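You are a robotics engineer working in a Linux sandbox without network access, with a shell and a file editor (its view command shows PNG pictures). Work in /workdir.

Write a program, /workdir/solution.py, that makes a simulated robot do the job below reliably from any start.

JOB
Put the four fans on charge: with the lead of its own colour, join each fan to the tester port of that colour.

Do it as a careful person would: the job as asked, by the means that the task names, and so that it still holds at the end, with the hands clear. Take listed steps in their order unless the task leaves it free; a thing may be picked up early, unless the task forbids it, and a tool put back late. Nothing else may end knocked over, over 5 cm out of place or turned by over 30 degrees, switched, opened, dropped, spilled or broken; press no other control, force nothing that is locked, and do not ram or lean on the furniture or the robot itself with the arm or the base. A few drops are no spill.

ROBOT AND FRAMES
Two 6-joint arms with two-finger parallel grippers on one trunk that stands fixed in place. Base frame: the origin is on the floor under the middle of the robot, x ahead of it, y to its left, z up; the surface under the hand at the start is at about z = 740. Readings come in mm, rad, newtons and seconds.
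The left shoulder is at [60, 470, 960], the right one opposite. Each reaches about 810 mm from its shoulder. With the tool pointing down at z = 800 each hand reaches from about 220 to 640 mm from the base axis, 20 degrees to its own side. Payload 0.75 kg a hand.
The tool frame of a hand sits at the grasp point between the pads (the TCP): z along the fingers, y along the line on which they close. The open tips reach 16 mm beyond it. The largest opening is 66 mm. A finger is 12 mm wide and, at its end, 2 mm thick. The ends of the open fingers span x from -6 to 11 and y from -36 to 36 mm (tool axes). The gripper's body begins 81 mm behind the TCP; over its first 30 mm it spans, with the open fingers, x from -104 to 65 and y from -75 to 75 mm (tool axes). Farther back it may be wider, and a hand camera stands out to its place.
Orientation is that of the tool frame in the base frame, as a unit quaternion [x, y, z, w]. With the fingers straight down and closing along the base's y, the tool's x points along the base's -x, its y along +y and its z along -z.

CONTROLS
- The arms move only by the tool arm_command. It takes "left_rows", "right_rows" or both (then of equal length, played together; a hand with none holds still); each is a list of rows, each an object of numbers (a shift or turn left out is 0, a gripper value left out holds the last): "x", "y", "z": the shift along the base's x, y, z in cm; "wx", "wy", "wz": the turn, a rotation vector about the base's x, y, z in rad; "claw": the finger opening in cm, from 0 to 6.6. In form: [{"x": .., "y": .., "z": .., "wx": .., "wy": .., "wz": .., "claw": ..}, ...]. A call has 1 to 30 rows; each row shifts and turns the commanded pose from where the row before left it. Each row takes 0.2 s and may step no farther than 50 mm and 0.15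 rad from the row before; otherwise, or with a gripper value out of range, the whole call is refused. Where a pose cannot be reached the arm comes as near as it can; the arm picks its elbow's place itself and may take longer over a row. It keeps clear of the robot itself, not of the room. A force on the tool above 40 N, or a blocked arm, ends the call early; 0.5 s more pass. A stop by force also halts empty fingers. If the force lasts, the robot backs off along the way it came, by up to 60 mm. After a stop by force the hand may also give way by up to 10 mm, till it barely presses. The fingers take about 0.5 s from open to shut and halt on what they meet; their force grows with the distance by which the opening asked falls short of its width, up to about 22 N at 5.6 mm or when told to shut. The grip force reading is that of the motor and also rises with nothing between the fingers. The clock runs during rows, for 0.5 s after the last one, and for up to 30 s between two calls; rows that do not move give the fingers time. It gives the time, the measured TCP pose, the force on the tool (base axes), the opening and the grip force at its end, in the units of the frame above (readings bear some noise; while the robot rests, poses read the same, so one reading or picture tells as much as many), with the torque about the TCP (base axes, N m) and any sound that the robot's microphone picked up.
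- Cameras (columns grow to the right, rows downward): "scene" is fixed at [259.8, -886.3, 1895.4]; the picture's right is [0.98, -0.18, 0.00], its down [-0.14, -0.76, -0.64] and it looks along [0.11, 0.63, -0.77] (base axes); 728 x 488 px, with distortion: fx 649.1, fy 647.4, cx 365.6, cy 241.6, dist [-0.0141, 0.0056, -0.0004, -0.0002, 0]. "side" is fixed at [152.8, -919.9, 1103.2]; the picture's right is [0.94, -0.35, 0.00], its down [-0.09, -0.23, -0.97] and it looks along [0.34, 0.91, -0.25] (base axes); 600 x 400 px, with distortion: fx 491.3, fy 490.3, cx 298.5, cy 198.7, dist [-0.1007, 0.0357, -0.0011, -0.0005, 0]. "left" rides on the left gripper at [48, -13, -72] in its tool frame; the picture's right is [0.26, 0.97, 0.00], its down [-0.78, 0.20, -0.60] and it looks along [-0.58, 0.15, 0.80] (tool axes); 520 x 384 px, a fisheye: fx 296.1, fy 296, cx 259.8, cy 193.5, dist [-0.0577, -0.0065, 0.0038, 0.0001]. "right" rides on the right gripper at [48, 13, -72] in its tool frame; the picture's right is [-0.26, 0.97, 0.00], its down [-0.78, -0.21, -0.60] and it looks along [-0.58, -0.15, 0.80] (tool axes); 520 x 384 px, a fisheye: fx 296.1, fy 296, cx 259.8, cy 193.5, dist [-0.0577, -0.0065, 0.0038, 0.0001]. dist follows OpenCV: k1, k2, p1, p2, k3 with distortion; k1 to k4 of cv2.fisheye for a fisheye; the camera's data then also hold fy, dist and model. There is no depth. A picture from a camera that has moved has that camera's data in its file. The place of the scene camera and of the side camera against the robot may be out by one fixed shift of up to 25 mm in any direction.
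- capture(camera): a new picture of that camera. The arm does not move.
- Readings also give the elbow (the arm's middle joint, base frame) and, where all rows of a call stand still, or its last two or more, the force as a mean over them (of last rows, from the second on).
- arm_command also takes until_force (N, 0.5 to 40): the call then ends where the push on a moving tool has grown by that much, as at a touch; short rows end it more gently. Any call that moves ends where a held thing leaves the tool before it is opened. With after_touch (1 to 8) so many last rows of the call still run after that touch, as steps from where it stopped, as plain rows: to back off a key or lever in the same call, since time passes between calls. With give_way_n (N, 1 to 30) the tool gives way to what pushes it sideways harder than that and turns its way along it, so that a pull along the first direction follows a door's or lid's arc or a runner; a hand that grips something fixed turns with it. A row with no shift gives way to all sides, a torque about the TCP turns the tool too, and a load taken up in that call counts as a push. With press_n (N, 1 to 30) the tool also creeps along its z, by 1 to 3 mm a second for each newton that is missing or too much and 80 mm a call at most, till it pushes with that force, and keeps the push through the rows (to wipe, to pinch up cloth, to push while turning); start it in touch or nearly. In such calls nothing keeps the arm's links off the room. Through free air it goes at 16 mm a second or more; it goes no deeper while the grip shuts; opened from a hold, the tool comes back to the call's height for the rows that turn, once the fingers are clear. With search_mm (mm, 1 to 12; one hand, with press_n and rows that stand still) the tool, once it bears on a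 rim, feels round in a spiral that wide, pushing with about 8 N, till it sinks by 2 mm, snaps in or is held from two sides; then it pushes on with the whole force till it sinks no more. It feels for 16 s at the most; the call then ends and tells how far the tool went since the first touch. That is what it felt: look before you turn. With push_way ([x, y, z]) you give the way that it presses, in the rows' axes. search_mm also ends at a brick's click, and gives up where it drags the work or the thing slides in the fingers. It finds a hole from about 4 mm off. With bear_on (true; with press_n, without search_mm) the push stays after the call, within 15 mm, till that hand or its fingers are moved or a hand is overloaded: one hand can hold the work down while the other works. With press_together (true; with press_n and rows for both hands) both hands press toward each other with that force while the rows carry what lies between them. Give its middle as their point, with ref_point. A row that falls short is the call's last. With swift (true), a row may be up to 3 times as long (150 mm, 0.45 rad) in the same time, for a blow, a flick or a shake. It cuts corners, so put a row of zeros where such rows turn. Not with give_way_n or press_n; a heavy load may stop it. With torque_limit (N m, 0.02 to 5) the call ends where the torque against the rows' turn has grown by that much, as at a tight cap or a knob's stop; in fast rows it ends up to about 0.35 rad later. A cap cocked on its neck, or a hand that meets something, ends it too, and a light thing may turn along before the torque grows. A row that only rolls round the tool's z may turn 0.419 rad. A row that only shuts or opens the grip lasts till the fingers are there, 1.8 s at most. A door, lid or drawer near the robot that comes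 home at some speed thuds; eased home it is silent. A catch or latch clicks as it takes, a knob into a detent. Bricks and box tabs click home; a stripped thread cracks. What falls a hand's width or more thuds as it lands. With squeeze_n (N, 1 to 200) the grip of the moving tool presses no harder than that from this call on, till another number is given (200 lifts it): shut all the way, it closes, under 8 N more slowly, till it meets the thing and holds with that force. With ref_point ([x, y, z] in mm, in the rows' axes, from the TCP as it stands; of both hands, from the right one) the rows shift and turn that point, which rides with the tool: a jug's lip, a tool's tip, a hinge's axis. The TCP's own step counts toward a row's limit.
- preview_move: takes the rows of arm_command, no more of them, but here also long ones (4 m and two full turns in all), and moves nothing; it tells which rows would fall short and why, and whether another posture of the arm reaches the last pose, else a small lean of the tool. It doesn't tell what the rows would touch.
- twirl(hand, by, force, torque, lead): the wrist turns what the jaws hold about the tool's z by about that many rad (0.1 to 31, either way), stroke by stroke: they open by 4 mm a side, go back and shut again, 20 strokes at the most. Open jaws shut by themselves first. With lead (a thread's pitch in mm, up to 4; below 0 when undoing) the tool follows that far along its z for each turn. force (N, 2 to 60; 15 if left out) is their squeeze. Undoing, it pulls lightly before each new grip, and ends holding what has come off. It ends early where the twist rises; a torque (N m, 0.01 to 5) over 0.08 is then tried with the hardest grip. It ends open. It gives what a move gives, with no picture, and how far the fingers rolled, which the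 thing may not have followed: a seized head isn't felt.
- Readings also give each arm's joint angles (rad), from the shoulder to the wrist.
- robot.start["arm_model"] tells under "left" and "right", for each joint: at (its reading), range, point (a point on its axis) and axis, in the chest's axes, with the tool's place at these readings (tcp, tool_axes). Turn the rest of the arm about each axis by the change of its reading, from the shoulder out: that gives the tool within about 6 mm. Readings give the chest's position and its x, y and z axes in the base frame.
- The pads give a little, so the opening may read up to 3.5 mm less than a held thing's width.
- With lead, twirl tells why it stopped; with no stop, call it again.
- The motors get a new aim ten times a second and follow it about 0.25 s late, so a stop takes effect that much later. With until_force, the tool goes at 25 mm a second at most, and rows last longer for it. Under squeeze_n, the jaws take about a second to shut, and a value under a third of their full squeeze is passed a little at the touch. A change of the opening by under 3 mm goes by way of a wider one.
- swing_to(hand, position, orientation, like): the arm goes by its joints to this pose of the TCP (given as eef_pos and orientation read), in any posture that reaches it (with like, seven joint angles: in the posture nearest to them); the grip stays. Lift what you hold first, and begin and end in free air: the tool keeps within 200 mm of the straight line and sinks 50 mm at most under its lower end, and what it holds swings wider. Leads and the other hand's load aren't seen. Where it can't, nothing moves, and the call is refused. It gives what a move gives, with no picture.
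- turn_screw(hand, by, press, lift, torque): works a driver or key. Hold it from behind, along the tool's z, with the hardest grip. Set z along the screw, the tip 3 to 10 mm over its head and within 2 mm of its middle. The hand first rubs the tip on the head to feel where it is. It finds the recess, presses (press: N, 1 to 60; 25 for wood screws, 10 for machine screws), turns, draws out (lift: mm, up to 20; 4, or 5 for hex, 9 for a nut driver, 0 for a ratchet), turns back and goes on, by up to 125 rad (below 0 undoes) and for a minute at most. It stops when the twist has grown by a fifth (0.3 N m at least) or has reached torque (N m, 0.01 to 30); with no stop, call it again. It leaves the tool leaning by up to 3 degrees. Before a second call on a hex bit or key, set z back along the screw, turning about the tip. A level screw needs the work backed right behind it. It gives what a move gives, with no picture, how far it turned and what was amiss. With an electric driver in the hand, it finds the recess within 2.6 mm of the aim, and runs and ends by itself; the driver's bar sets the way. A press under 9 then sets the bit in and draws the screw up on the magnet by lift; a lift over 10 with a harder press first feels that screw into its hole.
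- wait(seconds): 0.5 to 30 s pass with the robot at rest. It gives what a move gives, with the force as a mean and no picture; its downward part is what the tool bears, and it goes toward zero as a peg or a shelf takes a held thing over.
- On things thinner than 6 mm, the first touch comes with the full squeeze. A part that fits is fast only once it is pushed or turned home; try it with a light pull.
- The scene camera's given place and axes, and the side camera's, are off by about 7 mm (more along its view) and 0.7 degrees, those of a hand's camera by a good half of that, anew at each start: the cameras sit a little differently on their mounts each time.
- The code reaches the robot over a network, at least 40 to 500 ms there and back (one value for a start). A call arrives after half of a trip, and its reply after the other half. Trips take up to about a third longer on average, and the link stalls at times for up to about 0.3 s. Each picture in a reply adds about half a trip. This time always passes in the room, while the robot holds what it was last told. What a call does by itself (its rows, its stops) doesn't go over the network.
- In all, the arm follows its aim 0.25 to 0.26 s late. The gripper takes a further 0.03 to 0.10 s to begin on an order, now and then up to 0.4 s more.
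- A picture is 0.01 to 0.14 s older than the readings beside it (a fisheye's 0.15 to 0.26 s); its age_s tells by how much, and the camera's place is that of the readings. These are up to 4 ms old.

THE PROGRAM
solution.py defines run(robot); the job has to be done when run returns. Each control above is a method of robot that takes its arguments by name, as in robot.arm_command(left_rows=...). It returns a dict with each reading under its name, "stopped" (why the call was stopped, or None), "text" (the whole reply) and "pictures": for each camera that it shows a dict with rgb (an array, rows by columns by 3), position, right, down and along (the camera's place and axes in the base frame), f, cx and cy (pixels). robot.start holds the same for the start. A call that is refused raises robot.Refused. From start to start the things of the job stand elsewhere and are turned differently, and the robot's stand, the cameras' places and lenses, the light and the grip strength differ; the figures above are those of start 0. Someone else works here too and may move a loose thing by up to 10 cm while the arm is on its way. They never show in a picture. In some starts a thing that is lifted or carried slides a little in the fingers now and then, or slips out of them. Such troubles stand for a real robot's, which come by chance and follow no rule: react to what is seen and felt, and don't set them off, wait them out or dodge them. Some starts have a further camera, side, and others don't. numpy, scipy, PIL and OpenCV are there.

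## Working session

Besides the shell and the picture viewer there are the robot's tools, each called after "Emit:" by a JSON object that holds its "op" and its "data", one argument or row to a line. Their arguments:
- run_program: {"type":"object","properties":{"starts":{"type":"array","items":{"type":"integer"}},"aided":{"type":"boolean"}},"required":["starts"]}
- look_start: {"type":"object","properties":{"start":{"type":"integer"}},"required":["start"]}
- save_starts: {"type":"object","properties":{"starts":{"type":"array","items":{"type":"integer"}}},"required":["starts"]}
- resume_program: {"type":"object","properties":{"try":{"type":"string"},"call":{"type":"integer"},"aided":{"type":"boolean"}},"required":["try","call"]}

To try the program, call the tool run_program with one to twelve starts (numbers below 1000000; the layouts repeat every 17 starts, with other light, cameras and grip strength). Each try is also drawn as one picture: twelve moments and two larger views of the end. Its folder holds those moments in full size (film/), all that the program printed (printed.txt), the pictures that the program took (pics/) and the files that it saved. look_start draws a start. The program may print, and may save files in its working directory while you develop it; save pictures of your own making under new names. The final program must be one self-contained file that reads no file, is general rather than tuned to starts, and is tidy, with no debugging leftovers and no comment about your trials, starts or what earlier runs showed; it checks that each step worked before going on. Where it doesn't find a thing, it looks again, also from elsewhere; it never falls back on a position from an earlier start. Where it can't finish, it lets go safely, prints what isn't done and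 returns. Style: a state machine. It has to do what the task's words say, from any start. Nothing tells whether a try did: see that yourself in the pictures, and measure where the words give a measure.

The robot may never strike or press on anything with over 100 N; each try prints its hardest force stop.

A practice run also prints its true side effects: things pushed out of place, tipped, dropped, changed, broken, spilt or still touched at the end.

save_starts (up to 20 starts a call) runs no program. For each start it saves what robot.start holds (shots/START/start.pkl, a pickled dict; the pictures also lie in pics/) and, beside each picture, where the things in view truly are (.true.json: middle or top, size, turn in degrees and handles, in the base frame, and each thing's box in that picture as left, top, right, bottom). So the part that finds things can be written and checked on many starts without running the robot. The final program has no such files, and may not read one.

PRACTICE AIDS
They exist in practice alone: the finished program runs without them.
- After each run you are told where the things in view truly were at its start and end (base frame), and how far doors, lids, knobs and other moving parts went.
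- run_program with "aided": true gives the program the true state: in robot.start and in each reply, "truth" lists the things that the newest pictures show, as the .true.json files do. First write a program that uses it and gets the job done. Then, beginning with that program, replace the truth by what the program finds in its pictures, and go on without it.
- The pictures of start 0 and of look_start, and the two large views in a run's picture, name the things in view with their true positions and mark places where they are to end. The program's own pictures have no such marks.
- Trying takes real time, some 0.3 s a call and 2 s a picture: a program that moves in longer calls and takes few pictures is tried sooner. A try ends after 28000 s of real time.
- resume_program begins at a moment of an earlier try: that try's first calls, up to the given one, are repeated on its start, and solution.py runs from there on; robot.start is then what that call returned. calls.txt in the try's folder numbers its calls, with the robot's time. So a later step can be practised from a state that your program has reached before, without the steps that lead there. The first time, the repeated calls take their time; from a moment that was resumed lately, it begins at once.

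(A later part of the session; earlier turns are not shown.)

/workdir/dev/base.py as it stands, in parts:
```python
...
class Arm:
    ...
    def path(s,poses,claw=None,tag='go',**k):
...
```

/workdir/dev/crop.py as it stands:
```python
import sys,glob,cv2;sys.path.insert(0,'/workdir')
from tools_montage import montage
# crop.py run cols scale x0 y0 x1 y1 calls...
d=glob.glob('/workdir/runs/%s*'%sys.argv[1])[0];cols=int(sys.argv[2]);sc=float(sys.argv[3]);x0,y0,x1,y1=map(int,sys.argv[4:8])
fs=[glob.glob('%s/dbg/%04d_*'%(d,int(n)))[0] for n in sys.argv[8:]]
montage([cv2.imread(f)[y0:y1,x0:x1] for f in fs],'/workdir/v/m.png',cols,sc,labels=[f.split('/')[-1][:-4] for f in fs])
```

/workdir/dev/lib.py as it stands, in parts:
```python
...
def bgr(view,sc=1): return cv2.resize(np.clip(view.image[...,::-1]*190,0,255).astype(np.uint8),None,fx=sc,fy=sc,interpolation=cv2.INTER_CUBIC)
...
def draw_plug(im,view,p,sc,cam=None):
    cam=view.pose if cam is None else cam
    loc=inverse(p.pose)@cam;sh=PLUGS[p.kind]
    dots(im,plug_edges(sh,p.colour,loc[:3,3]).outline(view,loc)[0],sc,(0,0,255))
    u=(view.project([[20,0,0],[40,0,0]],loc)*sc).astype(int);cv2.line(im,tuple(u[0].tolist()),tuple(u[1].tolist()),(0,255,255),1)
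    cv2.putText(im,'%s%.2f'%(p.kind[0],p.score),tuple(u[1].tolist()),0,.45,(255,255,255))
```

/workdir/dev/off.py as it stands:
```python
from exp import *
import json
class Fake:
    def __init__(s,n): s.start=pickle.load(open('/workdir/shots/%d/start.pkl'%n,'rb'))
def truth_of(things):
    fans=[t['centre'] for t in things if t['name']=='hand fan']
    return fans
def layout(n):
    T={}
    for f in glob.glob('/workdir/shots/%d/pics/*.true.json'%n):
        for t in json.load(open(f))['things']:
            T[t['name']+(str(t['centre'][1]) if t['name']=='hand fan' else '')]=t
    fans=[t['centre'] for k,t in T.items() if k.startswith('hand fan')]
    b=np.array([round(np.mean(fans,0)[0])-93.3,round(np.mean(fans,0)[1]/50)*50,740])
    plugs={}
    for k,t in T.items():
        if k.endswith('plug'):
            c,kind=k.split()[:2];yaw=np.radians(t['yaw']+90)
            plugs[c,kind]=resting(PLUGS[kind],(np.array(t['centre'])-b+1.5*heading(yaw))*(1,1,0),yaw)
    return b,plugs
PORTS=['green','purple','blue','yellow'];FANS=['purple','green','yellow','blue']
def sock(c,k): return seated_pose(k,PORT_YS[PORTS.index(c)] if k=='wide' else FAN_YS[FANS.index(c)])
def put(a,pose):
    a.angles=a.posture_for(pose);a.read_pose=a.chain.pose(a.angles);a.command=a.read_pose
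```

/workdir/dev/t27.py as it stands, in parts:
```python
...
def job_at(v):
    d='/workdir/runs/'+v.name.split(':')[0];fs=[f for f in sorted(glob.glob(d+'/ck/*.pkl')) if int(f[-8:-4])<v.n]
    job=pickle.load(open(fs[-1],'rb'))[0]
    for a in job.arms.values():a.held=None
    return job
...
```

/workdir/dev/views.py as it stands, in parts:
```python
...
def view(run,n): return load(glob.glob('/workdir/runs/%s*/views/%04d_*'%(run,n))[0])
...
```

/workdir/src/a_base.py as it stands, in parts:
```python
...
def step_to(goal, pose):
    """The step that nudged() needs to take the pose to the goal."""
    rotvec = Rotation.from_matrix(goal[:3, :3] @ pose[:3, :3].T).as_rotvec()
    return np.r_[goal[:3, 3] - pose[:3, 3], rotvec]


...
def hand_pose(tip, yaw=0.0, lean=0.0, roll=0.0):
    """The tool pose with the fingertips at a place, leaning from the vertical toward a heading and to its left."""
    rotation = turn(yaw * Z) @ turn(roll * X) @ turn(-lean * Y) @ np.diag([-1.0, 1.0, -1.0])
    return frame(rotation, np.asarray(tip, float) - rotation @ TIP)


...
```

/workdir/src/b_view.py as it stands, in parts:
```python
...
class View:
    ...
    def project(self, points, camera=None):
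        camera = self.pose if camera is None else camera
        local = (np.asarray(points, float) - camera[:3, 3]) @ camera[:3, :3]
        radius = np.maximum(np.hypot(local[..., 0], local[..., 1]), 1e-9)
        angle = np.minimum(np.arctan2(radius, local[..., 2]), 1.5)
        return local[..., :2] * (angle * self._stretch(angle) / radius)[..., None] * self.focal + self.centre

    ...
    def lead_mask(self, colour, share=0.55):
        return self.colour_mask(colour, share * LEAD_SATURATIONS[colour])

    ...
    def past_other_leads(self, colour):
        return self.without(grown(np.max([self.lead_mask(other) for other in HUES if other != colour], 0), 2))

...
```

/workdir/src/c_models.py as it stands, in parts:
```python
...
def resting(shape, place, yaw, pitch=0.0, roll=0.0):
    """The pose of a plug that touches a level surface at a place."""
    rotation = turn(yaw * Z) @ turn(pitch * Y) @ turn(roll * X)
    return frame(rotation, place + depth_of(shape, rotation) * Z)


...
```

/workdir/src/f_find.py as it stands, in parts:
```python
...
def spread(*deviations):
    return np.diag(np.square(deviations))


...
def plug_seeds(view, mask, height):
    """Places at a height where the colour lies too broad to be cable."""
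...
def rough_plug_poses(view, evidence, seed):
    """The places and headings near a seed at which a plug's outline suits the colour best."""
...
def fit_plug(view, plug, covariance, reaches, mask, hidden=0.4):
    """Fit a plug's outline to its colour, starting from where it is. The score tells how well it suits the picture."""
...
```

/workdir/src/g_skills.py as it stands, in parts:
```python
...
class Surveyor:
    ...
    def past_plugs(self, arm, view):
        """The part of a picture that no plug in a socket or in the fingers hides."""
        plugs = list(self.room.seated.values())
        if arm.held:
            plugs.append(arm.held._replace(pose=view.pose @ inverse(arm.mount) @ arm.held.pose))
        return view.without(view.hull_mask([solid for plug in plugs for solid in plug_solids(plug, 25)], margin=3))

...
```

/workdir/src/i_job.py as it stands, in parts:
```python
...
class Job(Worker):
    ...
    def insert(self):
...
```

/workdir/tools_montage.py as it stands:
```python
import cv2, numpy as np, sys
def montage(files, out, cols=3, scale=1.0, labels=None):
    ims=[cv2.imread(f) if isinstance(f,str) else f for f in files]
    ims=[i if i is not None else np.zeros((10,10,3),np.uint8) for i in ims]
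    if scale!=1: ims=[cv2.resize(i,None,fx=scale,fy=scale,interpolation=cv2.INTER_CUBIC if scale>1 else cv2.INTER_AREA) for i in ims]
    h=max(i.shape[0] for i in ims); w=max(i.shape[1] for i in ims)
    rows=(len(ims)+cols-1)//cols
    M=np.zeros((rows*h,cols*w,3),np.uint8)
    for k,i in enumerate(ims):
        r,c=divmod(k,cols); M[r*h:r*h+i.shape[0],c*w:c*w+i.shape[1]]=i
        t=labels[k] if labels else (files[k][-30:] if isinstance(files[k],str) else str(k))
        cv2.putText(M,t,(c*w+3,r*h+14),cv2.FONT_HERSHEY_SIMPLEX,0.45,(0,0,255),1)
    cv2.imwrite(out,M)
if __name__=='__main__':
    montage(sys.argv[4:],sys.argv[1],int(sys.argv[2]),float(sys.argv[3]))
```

View /workdir/v/m.png

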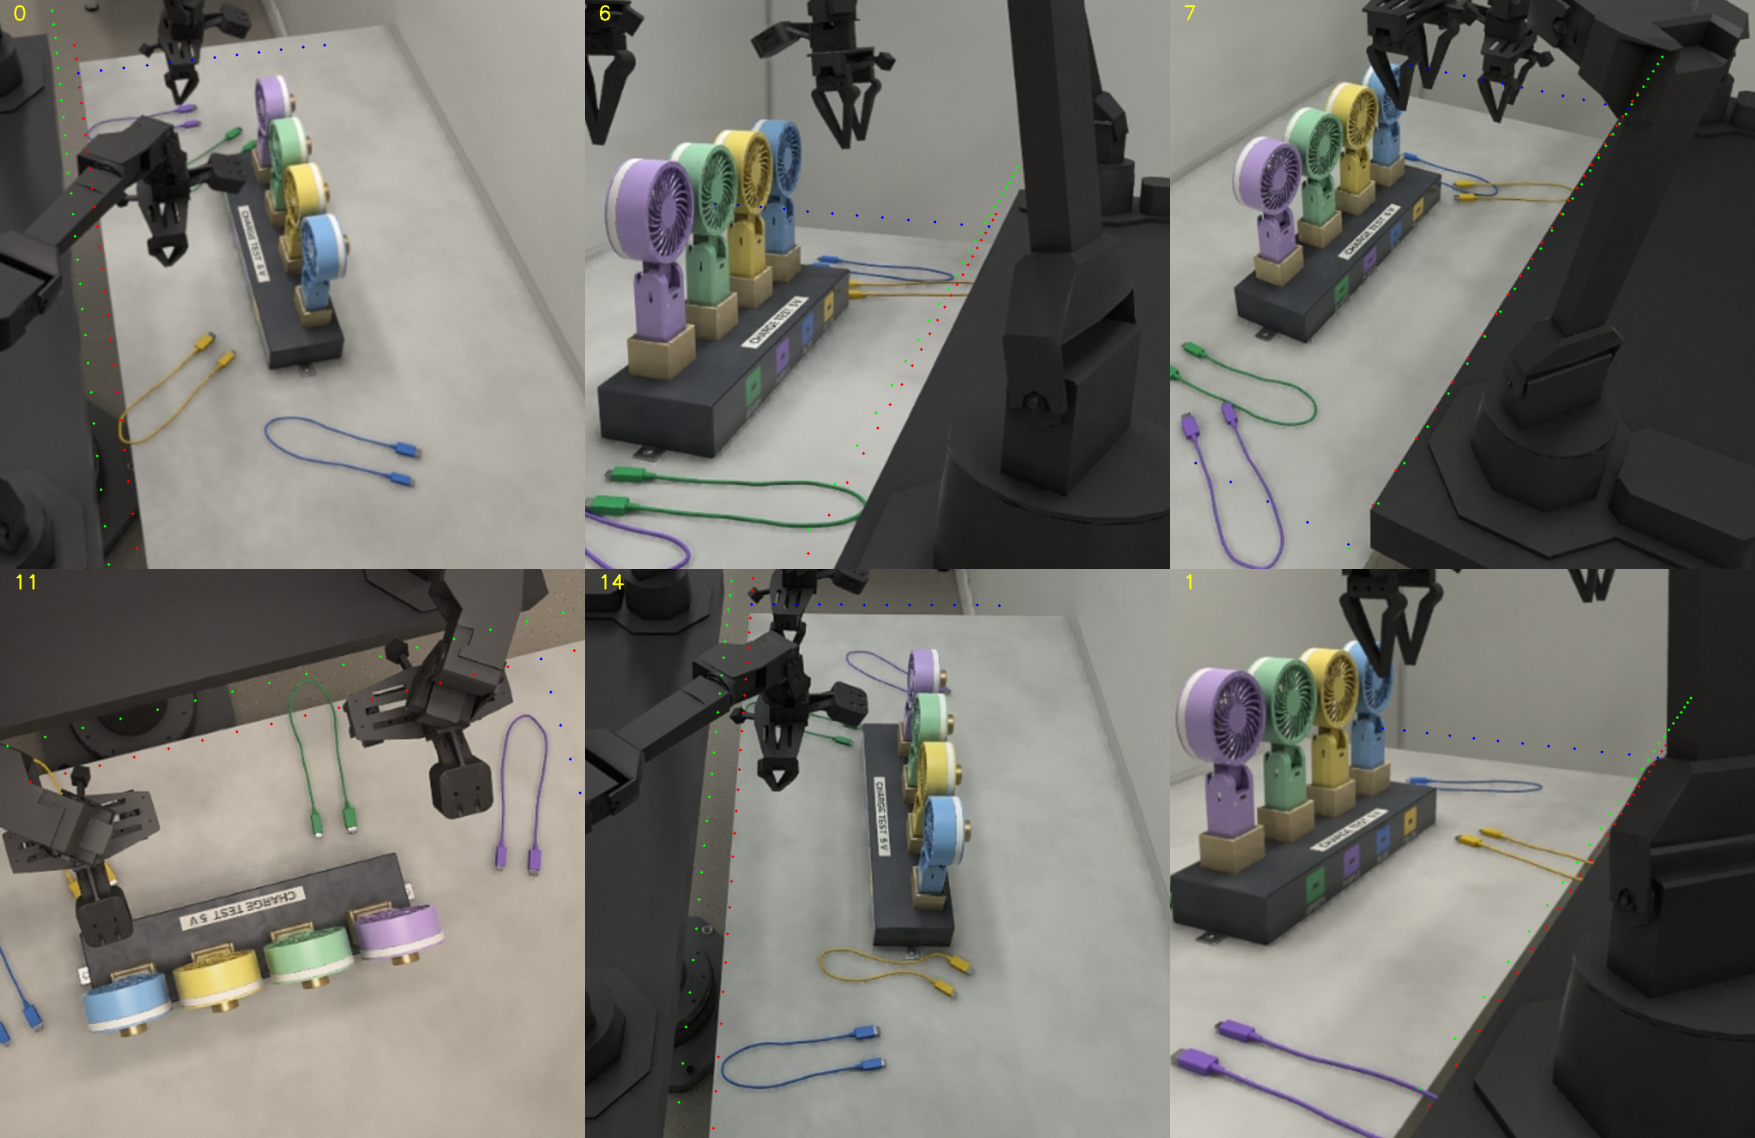

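```bash
cd /workdir && cat > solution.py <<'E'
import sys;sys.path.insert(0,'/workdir/dev')
from lib import *
import re
def run(robot):
    f=open('out.txt','w',buffering=1)
    for side in ('left','right'):
        arm=Arm(robot,side);cur=arm.read_pose
        def prev(*poses):
            rows=[];c=cur
            for p in poses:
                s=step_to(p,c);c=p
                rows.append(dict(zip(("x","y","z","wx","wy","wz"),map(float,np.r_[s[:3]/10,s[3:]]))))
            try: return robot.preview_move(**{side+'_rows':rows})['text']
            except robot.Refused as e: return 'REF '+str(e)
        first=True
        for y in ((175,92) if side=='left' else (-75,)):
          for lean in (32,24):
            for z in (744,767,790,810,830):
                t=prev(hand_pose((380,y,z),0,np.radians(lean)),hand_pose((180,y,z),0,np.radians(lean)))
                if first: print(t,file=f);first=False
                print(side,y,lean,z,re.findall(r'row \d[^)]*',t)[:2],file=f)
E
```

```text
(no output)
```

Emit:
{"op": "run_program", "data": {
  "starts": [74]
}}

```text
start 74: the program ran to its end; ended at 12 s after 30 calls; force stops 0; side effects: none; picture: runs/043_start74/film.png
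truly, at the start (base frame, mm): purple lead middle [404.0, 399.0, 742.0]; purple wide plug middle [511.0, 414.0, 744.0], turned -72.0 degrees; purple narrow plug middle [525.0, 368.0, 744.0], turned -72.0 degrees; green lead middle [296.0, 319.0, 742.0]; green wide plug middle [407.0, 370.0, 744.0], turned -77.0 degrees; green narrow plug middle [417.0, 323.0, 744.0], turned -77.0 degrees; yellow lead middle [272.0, -277.0, 742.0]; yellow wide plug middle [370.0, -205.0, 744.0], turned -64.0 degrees; yellow narrow plug middle [389.0, -249.0, 744.0], turned -65.0 degrees; blue lead middle [334.0, -341.0, 742.0]; blue wide plug middle [453.0, -317.0, 744.0], turned -90.0 degrees; blue narrow plug middle [452.0, -365.0, 744.0], turned -90.0 degrees; hand fan middle [455.0, 209.0, 898.0], turned -90.0 degrees; hand fan middle [455.0, -109.0, 898.0], turned -90.0 degrees; hand fan middle [455.0, 103.0, 898.0], turned -90.0 degrees; hand fan middle [455.0, -3.0, 898.0], turned -90.0 degrees
truly, at the end (base frame, mm): purple lead middle [404.0, 399.0, 742.0]; purple wide plug middle [511.0, 414.0, 744.0], turned -72.0 degrees; purple narrow plug middle [525.0, 368.0, 744.0], turned -72.0 degrees; green lead middle [296.0, 319.0, 742.0]; green wide plug middle [407.0, 370.0, 744.0], turned -77.0 degrees; green narrow plug middle [417.0, 323.0, 744.0], turned -77.0 degrees; yellow lead middle [272.0, -277.0, 742.0]; yellow wide plug middle [370.0, -205.0, 744.0], turned -64.0 degrees; yellow narrow plug middle [389.0, -249.0, 744.0], turned -65.0 degrees; blue lead middle [334.0, -341.0, 742.0]; blue wide plug middle [453.0, -317.0, 744.0], turned -90.0 degrees; blue narrow plug middle [452.0, -365.0, 744.0], turned -90.0 degrees; hand fan middle [455.0, 209.0, 898.0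], turned -90.0 degrees; hand fan middle [455.0, -109.0, 898.0], turned -90.0 degrees; hand fan middle [455.0, 103.0, 898.0], turned -90.0 degrees; hand fan middle [455.0, -3.0, 898.0], turned -90.0 degrees
```

```bash
cd /workdir && cat runs/043_start74/out.txt | cut -c1-600
```

```text
left hand would fall short: row 2 (row 2: the arm would meet the robot's body; short by 99.0 mm and 0.0 rad; no clear posture reaches the last pose from here)
left 175 32 744 ["row 2 (row 2: the arm would meet the robot's body; short by 99.0 mm and 0.0 rad; no clear posture reaches the last pose from here"]
left 175 32 767 ["row 2 (row 2: the arm would meet the robot's body; short by 99.0 mm and 0.0 rad; no clear posture reaches the last pose from here"]
left 175 32 790 ["row 2 (row 2: the arm would meet the robot's body; short by 42.0 mm and 0.0 rad; no clear posture reaches the last pose from here"]
left 175 32 810 ["row 2 (row 2: the arm would meet the robot's body; short by 16.0 mm and 0.0 rad; no clear posture reaches the last pose from here"]
left 175 32 830 []
left 175 24 744 ["row 2 (row 2: the arm would meet the robot's body; short by 91.0 mm and 0.0 rad; no clear posture reaches the last pose from here"]
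left 175 24 767 ["row 2 (row 2: the arm would meet the robot's body; short by 84.0 mm and 0.0 rad; no clear posture reaches the last pose from here"]
left 175 24 790 ["row 2 (row 2: the arm would meet the robot's body; short by 26.0 mm and 0.0 rad; no clear posture reaches the last pose from here"]
left 175 24 810 ["row 2 (row 2: the arm would meet the robot's body; short by 11.0 mm and 0.0 rad; no clear posture reaches the last pose from here"]
left 175 24 830 []
left 92 32 744 ["row 2 (row 2: the arm would meet the robot's body; short by 99.0 mm and 0.0 rad; no clear posture reaches the last pose from here"]
left 92 32 767 ["row 2 (row 2: the arm would meet the robot's body; short by 99.0 mm and 0.0 rad; no clear posture reaches the last pose from here"]
left 92 32 790 ["row 2 (row 2: the arm would meet the robot's body; short by 42.0 mm and 0.0 rad; no clear posture reaches the last pose from here"]
left 92 32 810 ["row 2 (row 2: the arm would meet the robot's body; short by 16.0 mm and 0.0 rad; no clear posture reaches the last pose from here"]
left 92 32 830 []
left 92 24 744 ["row 2 (row 2: the arm would meet the robot's body; short by 91.0 mm and 0.0 rad; no clear posture reaches the last pose from here"]
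left 92 24 767 ["row 2 (row 2: the arm would meet the robot's body; short by 83.0 mm and 0.0 rad; no clear posture reaches the last pose from here"]
left 92 24 790 ["row 2 (row 2: the arm would meet the robot's body; short by 26.0 mm and 0.0 rad; no clear posture reaches the last pose from here"]
left 92 24 810 ["row 2 (row 2: the arm would meet the robot's body; short by 11.0 mm and 0.0 rad; no clear posture reaches the last pose from here"]
left 92 24 830 []
right hand would fall short: row 2 (row 2: the arm would meet the robot's body; short by 99.0 mm and 0.0 rad; no clear posture reaches the last pose from here)
right -75 32 744 ["row 2 (row 2: the arm would meet the robot's body; short by 99.0 mm and 0.0 rad; no clear posture reaches the last pose from here"]
right -75 32 767 ["row 2 (row 2: the arm would meet the robot's body; short by 99.0 mm and 0.0 rad; no clear posture reaches the last pose from here"]
right -75 32 790 ["row 2 (row 2: the arm would meet the robot's body; short by 34.0 mm and 0.0 rad; no clear posture reaches the last pose from here"]
right -75 32 810 ["row 2 (row 2: the arm would meet the robot's body; short by 14.0 mm and 0.0 rad; no clear posture reaches the last pose from here"]
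right -75 32 830 []
right -75 24 744 ["row 2 (row 2: the arm would meet the robot's body; short by 91.0 mm and 0.0 rad; no clear posture reaches the last pose from here"]
right -75 24 767 ["row 2 (row 2: the arm would meet the robot's body; short by 79.0 mm and 0.0 rad; no clear posture reaches the last pose from here"]
right -75 24 790 ["row 2 (row 2: the arm would meet the robot's body; short by 25.0 mm and 0.0 rad; no clear posture reaches the last pose from here"]
right -75 24 810 ["row 2 (row 2: the arm would meet the robot's body; short by 10.0 mm and 0.0 rad; no clear posture reaches the last pose from here"]
right -75 24 830 []
```

```bash
cd /workdir && ls runs/042_start79/film | tr '\n' ' '; sed -n '/approach call 35/,/approach call 89/p' runs/042_start79/out.txt | cut -c1-170 | head -30; python3 dev/crop.py 042_start79 4 0.4 0 0 1040 768 29 31 38 42 50 53 65 69 75 78 186 188
```

```text
00_0s.png 01_51s.png 02_105s.png 03_213s.png 04_332s.png 05_516s.png 06_729s.png 07_906s.png 08_1122s.png 09_1531s.png 10_1893s.png 11_2239s.png == approach call 35 t=58 ('green', 'wide') sb 0.0 gw [-59.9 184.1   4.1] ypr[-4.   0.1 -0.3] s0.79 d351
  look 38 eye [-155.  178.   92.] gw -60,180,-4 s1.00 | gn -63,132,-4 s0.85
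== pick call 38 t=66 ('green', 'wide') sb 0.0 gw [-60.4 180.8   3.9] ypr[-4.4  0.1  0.1] s1.00 d129 deliver left c0.5
  straddle gw [-58.8 180.7   4.6] ypr[-5.8 -3.5  0.1] s0.89 d105 tip [-62.23 180.8    1.3 ] rel [-3.4  -0.24  1.3 ] F [-9.7  5.2 12.8]
   !call 43 stopped stopped in row 1 (left hand): the force on the tool passed its limit at 40 N (the readings are from after the stop); the commanded pose is now the mea
  grasp True w 14.7 hand roll 0
  lifted w 14.7 [ 1.  -0.   4.7] ypr[-0.   0.3  0. ]
  draw_out True [-26.37 541.34 432.27]
== deliver call 48 t=91 ('green', 'wide') sb 0.0 
== insert call 49 t=99 ('green', 'wide') sb 0.0 
  track 50 True 60 67 [-0.16  0.34 -0.08]
  held 50 True [ 1.6 -0.1  4.4] ypr[-0.   1.  -0.1] s1.00 w 14.7
  track 53 True 54 64 [-0.23  0.22 -0.16]
  held 53 True [2.2 0.  4.1] ypr[-0.3  0.4 -0.2] s1.00 w 14.7
    creep [-5.5 -0.4 -0.6] F [-3.3  2.3  2.1] w 14.7
    creep [-1.9 -0.  -0.9] F [-3.3  2.8  1.6] w 14.7
    creep [ 2.  -1.   0.2] F [-6.5  2.1  5.6] w 14.7
    push [ 3.4 -0.7 -0.1] F [-10.    4.3   4.8] w 14.7
    push [ 4.7 -0.3  0.2] F [-12.6   4.2   2.6] w 14.7
   !call 59 stopped None heard snap 
    push [ 8.2 -0.4  0.1] F [-10.8   3.6   2.7] w 14.7
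  push_home True held ('green', 'wide')
== choose call 63 t=118 ('green', 'wide') sb 0.0 
== find call 63 t=118 ('purple', 'wide') sb 0.0 
== approach call 63 t=118 ('purple', 'wide') sb 0.0 pw [ 63.  422.2   4.5] ypr[-19.7  -0.    0.9] s0.96 d428
  look 65 eye [-29. 442.  94.] pw 61,419,-21 s0.97 | pn 45,377,-24 s0.94
== pick call 65 t=126 ('purple', 'wide') sb 0.0 pw [ 61.7 419.1   4.8] ypr[-22.    0.9   0.5] s0.97 d128 deliver left c0.5
  straddle pw [ 61.  419.1   5.3] ypr[-21.3   2.    0.9] s0.89 d102 tip [ 60.35 417.45   1.01] rel [ 0.04 -1.74  1.01] F [-7.4 -0.4  5.8]
  grasp True w 14.6 hand roll 0
  lifted w 14.6 [-1.4  0.   4.8] ypr[-0.   2.9 -0. ]Traceback (most recent call last):
  File "/workdir/dev/crop.py", line 5, in <module>
    fs=[glob.glob('%s/dbg/%04d_*'%(d,int(n)))[0] for n in sys.argv[8:]]
        ~~~~~~~~~~~~~~~~~~~~~~~~~~~~~~~~~~~~~^^^
IndexError: list index out of range
```

View /workdir/v/m.png

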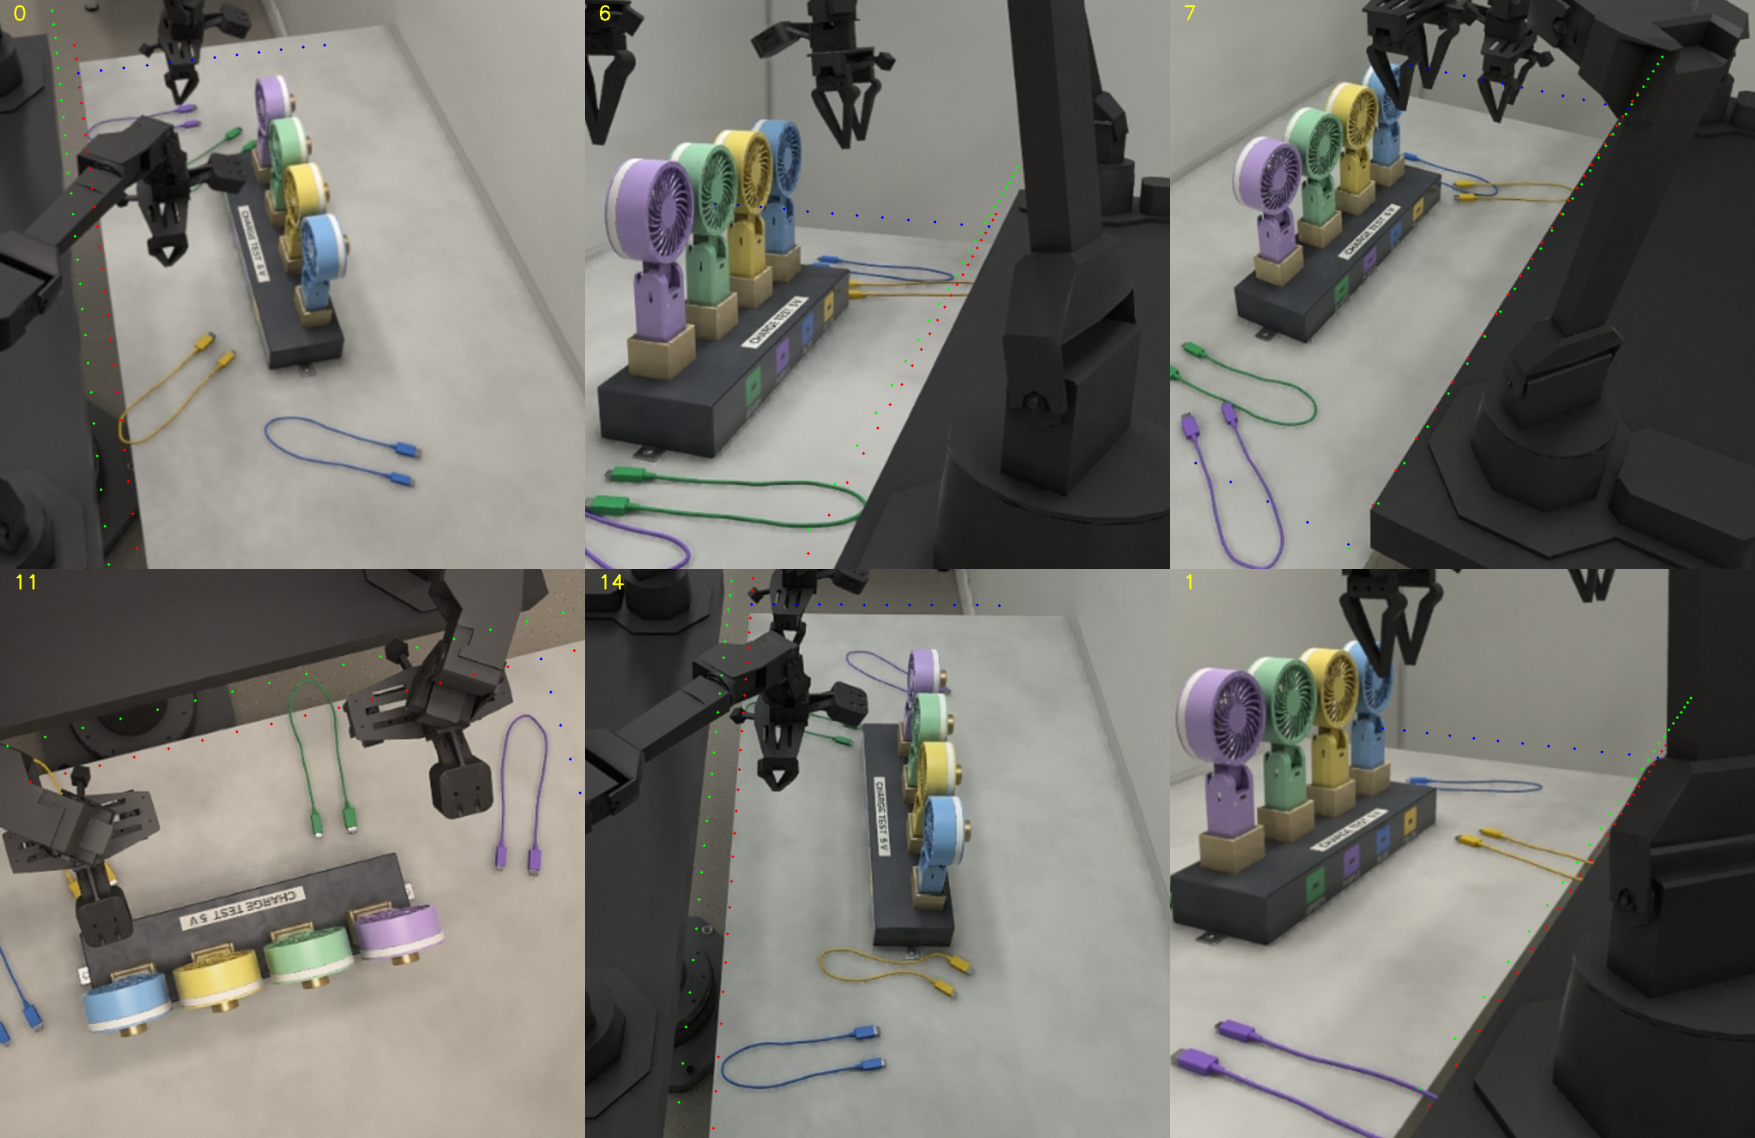

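```bash
cd /workdir && python3 - <<'E'
import cv2,numpy as np
ims=[cv2.imread('runs/042_start79/film/'+f) for f in('01_51s.png','02_105s.png','03_213s.png')]
print(ims[0].shape)
cv2.imwrite('v/m.png',np.hstack([cv2.resize(i,(560,375)) for i in ims]))
E
```

```text
(400, 640, 3)
```

View /workdir/v/m.png

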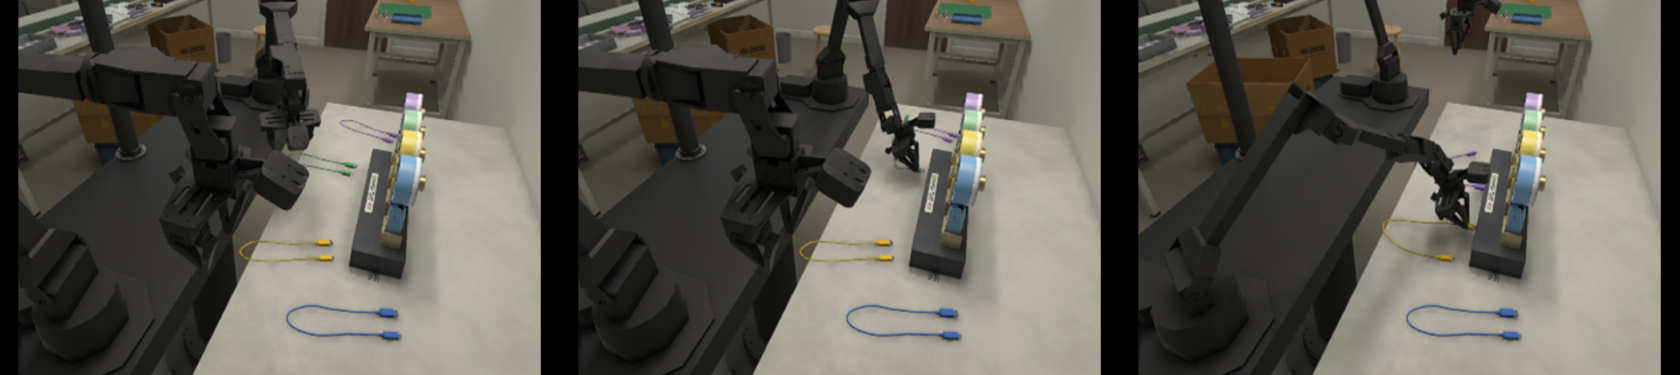

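```bash
cd /workdir && cat dev/views.py; cat dev/t27.py; cat dev/t28.py; cat dev/crop.py
```

```text
from harness import *
def load(f):
    d=pickle.load(open(f,'rb'));v=View(d['pic'],d['white']);u=d.pop('usable');v.__dict__.update(d);v.usable=np.unpackbits(u).reshape(v.image.shape[:2]);v.name=f.split('runs/')[1].replace('/views/',':')[:-4];return v
def view(run,n): return load(glob.glob('/workdir/runs/%s*/views/%04d_*'%(run,n))[0])
def held_views(pat):
    for f in sorted(glob.glob('/workdir/runs/%s/views/*.pkl'%pat)):
        if 'insert' in f or 'deliver' in f:
            v=load(f)
            if v.held0:yield v
from views import *
from off import *
import time
# replay of the detector on saved views
def replay(v,job):
    m=TableMap(job.room);m.note(job.past_plugs(job.arms[v.side],v));return m.plugs
def job_at(v):
    d='/workdir/runs/'+v.name.split(':')[0];fs=[f for f in sorted(glob.glob(d+'/ck/*.pkl')) if int(f[-8:-4])<v.n]
    job=pickle.load(open(fs[-1],'rb'))[0]
    for a in job.arms.values():a.held=None
    return job
def S(p):
    e=Rotation.from_matrix(p.pose[:3,:3]).as_euler('ZYX',degrees=True)
    return '%s%s %d,%d,%d (%d,%d,%d) s%.2f'%(p.colour[0],p.kind[0],*p.pose[:3,3],*e,p.score)
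if __name__=='__main__':
    for a in sys.argv[1:]:
        run,ns=a.split(':')
        for n in ns.split(','):
            v=view(run,int(n));t=time.time();r=replay(v,job_at(v));print(v.name,'%.1fs'%(time.time()-t),' | '.join(map(S,r)))
# flat and tilted fits on the hover views, against the width that the following grasp felt
from t27 import *
import re
rows=[]
for d in sorted(glob.glob('/workdir/runs/02[78]_*')):
    L=open(d+'/out.txt').read().split('== ')
    for i,b in enumerate(L):
        m=re.match(r"pick call (\d+) t=\d+ \(.*?\) sb [\d.]+ (\w)(\w) \[(.*?)\]",b)
        g=re.search(r'grasp \w+ w ([\d.]+)',b)
        if not(m and g):continue
        f=glob.glob('%s/views/%04d_approach*'%(d,int(m[1])))
        if not f:continue
        v=load(f[0]);colour=[c for c in HUES if c[0]==m[2]][0];kind='wide' if m[3]=='w' else 'narrow';place=np.array(m[4].split(),float)
        job=job_at(v);w=job.past_plugs(job.arms[v.side],v).past_other_leads(colour);mask=w.lead_mask(colour)&w.usable
        seeds=plug_seeds(w,mask,4.5)
        if not seeds:continue
        seed=min(seeds,key=lambda s:np.linalg.norm(s-place))
        scale = w.focal[0] / np.linalg.norm(seed - w.pose[:3, 3])
        guesses = rough_plug_poses(w, (2.0 * mask - w.usable).astype(np.float32), seed)
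        def best_fit(tilts, covariance):
            fits = []
            for (place, yaw), tilt in product(guesses, tilts):
                pose = resting(PLUGS[kind], np.r_[place[:2], 0], yaw, *tilt)
                ray = place - w.pose[:3, 3]
                pose[:2, 3] += ray[:2] * (pose[2, 3] - place[2]) / ray[2]
                fits.append(fit_plug(w, Plug(colour, kind, pose), covariance, (2 + 1.5 * scale, 2 + 0.5 * scale), mask))
            return max(fits, key=lambda plug: plug.score)
        flat = best_fit([(0, 0)], spread(3, 3, 1.2, 0.02, 0.02, 0.12));t=best_fit(TILTS, spread(3, 3, 2, 0.15, 0.15, 0.15))
        W=float(g[1]);reg=abs(W+.9-PLUGS[kind].width)<1.4
        if flat.score<0.93 or not reg: print(d[-7:],m[1],'REG' if reg else '---',W,S(flat),'|',S(t),flush=True)
import sys,glob,cv2;sys.path.insert(0,'/workdir')
from tools_montage import montage
# crop.py run cols scale x0 y0 x1 y1 calls...
d=glob.glob('/workdir/runs/%s*'%sys.argv[1])[0];cols=int(sys.argv[2]);sc=float(sys.argv[3]);x0,y0,x1,y1=map(int,sys.argv[4:8])
fs=[glob.glob('%s/dbg/%04d_*'%(d,int(n)))[0] for n in sys.argv[8:]]
montage([cv2.imread(f)[y0:y1,x0:x1] for f in fs],'/workdir/v/m.png',cols,sc,labels=[f.split('/')[-1][:-4] for f in fs])
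```

```bash
cd /workdir/dev && cat > t32.py <<'E'
from t27 import *
import lib
ims=[]
for run,n,colour,kind in [('041',637,'green','wide'),('041',639,'green','wide'),('041',481,'green','narrow'),('041',483,'green','narrow'),('041',446,'green','narrow'),('041',435,'green','narrow'),('042_start79',298,'blue','narrow')]:
    v=view(run,n);job=job_at(v);w=job.past_plugs(job.arms[v.side],v).past_other_leads(colour);mask=w.lead_mask(colour)&w.usable
    seeds=plug_seeds(w,mask,4.5);print(v.name,'seeds',np.round(seeds).tolist())
    im=bgr(v,2);best=None
    for seed in seeds[:3]:
        scale = w.focal[0] / np.linalg.norm(seed - w.pose[:3, 3])
        guesses = rough_plug_poses(w, (2.0 * mask - w.usable).astype(np.float32), seed)
        print('  guesses',[(g[0].round().tolist(),round(np.degrees(g[1]))) for g in guesses])
        fits=[]
        for yaw,pitch in product(np.arange(12)*np.pi/6,(0.3,0.6,0.9)):
            pose=resting(PLUGS[kind],np.r_[seed[:2],0],yaw,pitch,0);pose[2,3]+=2;ray=seed-w.pose[:3,3];pose[:2,3]+=ray[:2]*(pose[2,3]-seed[2])/ray[2]
            fits.append(fit_plug(w,Plug(colour,kind,pose),spread(3,3,2,.15,.15,.2),(2+1.5*scale,2+.5*scale),mask))
        fits.sort(key=lambda p:-p.score);print('   ',' | '.join(map(S,fits[:4])))
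        draw_plug(im,v,fits[0],2)
        if best is None:best=fits[0]
    u=(v.project(best.pose[:3,3])*2).astype(int) if best else (520,300);im=cv2.copyMakeBorder(im,200,200,200,200,0);ims.append(im[u[1]+50:u[1]+350,u[0]+50:u[0]+350])
cv2.imwrite('/workdir/v/m.png',np.hstack(ims[:6]))
E
python3 t32.py
```

```text
041_start51:0637_approach seeds [[6.0, 304.0, 4.0], [-57.0, 310.0, 4.0], [-55.0, 298.0, 4.0], [-2.0, 313.0, 4.0]]
  guesses [([2.0, 306.0, 4.0], 320), ([-1.0, 310.0, 4.0], 140)]
    gw 4,308,9 (-71,27,0) s0.97 | gw 4,309,10 (-71,27,0) s0.83 | gw 7,313,13 (-48,46,15) s0.24 | gw 2,316,15 (-78,52,-8) s0.18
  guesses [([-57.0, 308.0, 4.0], 110), ([-57.0, 309.0, 4.0], 280)]
    gw -55,315,8 (-71,-3,33) s0.51 | gw -54,318,11 (-80,10,35) s0.44 | gw -55,316,9 (-80,7,34) s0.40 | gw -53,313,9 (118,15,-32) s0.32
  guesses [([-57.0, 307.0, 4.0], 110), ([-57.0, 308.0, 4.0], 280)]
    gw -52,309,13 (-104,36,12) s0.39 | gw -51,309,12 (-92,31,18) s0.17 | gw -53,303,10 (-97,23,-10) s0.16 | gw -52,308,13 (-121,33,9) s0.11
041_start51:0639_approach seeds [[6.0, 304.0, 4.0], [-57.0, 311.0, 4.0], [-54.0, 299.0, 4.0], [-2.0, 313.0, 4.0]]
  guesses [([2.0, 306.0, 4.0], 320), ([0.0, 309.0, 4.0], 140)]
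    gw 5,309,10 (-72,27,0) s0.97 | gw 2,316,14 (-66,53,13) s0.27 | gw 4,312,11 (-72,23,0) s0.22 | gw 2,318,15 (-66,55,5) s0.13
  guesses [([-57.0, 309.0, 4.0], 110), ([-57.0, 309.0, 4.0], 280)]
    gw -54,321,11 (134,30,-27) s0.29 | gw -53,313,9 (119,16,-32) s0.28 | gw -52,322,14 (160,45,-14) s0.22 | gw -52,323,15 (148,47,-22) s0.22
  guesses [([-57.0, 308.0, 4.0], 110), ([-57.0, 308.0, 4.0], 280)]
    gw -53,306,10 (-94,19,-7) s0.15 | gw -48,306,9 (-97,28,2) s0.11 | gw -50,316,15 (152,50,-17) s0.10 | gw -53,303,10 (89,18,-2) s0.09
041_start51:0481_approach seeds [[-43.0, 346.0, 4.0]]
  guesses [([-43.0, 353.0, 4.0], 290), ([-44.0, 356.0, 4.0], 100)]
    gn -46,339,13 (93,36,-25) s0.64 | gn -48,337,13 (96,38,-22) s0.29 | gn -45,334,13 (72,37,7) s0.26 | gn -42,340,10 (64,26,-1) s0.13
041_start51:0483_approach seeds [[-42.0, 346.0, 4.0]]
  guesses [([-43.0, 354.0, 4.0], 290), ([-43.0, 356.0, 4.0], 100)]
    gn -39,344,12 (70,31,1) s0.20 | gn -45,334,14 (73,56,4) s0.20 | gn -45,335,15 (94,36,-27) s0.14 | gn -43,338,12 (64,27,-3) s0.14
041_start51:0446_find seeds [[-73.0, 379.0, 4.0], [-35.0, 425.0, 4.0], [-61.0, 381.0, 4.0]]
  guesses [([-70.0, 380.0, 4.0], 20), ([-79.0, 378.0, 4.0], 190)]
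    gn -73,377,16 (-159,58,-31) s0.84 | gn -68,379,11 (14,27,0) s0.81 | gn -69,380,12 (17,17,0) s0.75 | gn -64,380,18 (8,63,-4) s0.67
  guesses [([-32.0, 426.0, 4.0], 180), ([-25.0, 424.0, 4.0], 350)]
    gn -36,424,16 (126,69,-26) s0.82 | gn -33,422,17 (12,76,31) s0.82 | gn -31,422,15 (29,71,-14) s0.65 | gn -36,424,17 (125,68,-31) s0.62
  guesses [([-70.0, 380.0, 4.0], 20), ([-71.0, 379.0, 4.0], 200)]
    gn -71,378,20 (-156,54,10) s0.64 | gn -58,381,17 (14,52,-16) s0.27 | gn -69,380,17 (-162,26,21) s0.21 | gn -60,382,11 (24,18,1) s0.20
041_start51:0435_approach seeds [[12.0, 430.0, 4.0], [7.0, 419.0, 4.0], [21.0, 446.0, 4.0], [2.0, 408.0, 4.0], [28.0, 457.0, 4.0]]
  guesses [([8.0, 421.0, 4.0], 240), ([12.0, 428.0, 4.0], 60)]
    gn 7,420,15 (85,49,10) s0.33 | gn 11,427,10 (-129,9,-3) s0.26 | gn 11,427,11 (53,19,-5) s0.24 | gn 7,422,13 (59,33,-4) s0.23
  guesses [([8.0, 421.0, 4.0], 230), ([13.0, 429.0, 4.0], 50)]
    gn 2,409,19 (-124,59,25) s0.55 | gn 4,411,17 (-124,64,-42) s0.52 | gn 5,414,12 (-122,8,-14) s0.47 | gn 5,414,11 (-122,20,12) s0.40
  guesses [([16.0, 436.0, 4.0], 50), ([16.0, 436.0, 4.0], 240)]
    gn 15,434,12 (64,31,-10) s0.45 | gn 15,432,15 (56,48,-10) s0.39 | gn 19,439,7 (-110,16,3) s0.32 | gn 19,440,7 (-110,16,3) s0.30
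042_start79:0298_approach seeds [[-48.0, -88.0, 4.0], [-129.0, -20.0, 4.0], [-120.0, -28.0, 4.0], [-111.0, -36.0, 4.0], [-102.0, -45.0, 4.0]]
  guesses [([-53.0, -87.0, 4.0], 320), ([-58.0, -84.0, 4.0], 150)]
    bn -56,-93,12 (3,31,1) s0.92 | bn -53,-91,9 (1,31,1) s0.88 | bn -58,-91,12 (-8,25,-4) s0.63 | bn -56,-90,10 (-12,24,-5) s0.53
  guesses [([-126.0, -17.0, 4.0], 130), ([-119.0, -30.0, 4.0], 310)]
    bn -132,-30,13 (44,43,-9) s0.62 | bn -132,-32,15 (40,43,-6) s0.56 | bn -130,-29,13 (22,39,-1) s0.53 | bn -133,-32,15 (54,44,-2) s0.53
  guesses [([-122.0, -23.0, 4.0], 130), ([-115.0, -35.0, 4.0], 310)]
    bn -124,-27,7 (11,36,-21) s0.66 | bn -129,-29,12 (34,42,-8) s0.62 | bn -130,-31,14 (40,44,-1) s0.60 | bn -128,-33,13 (38,44,-12) s0.58
```

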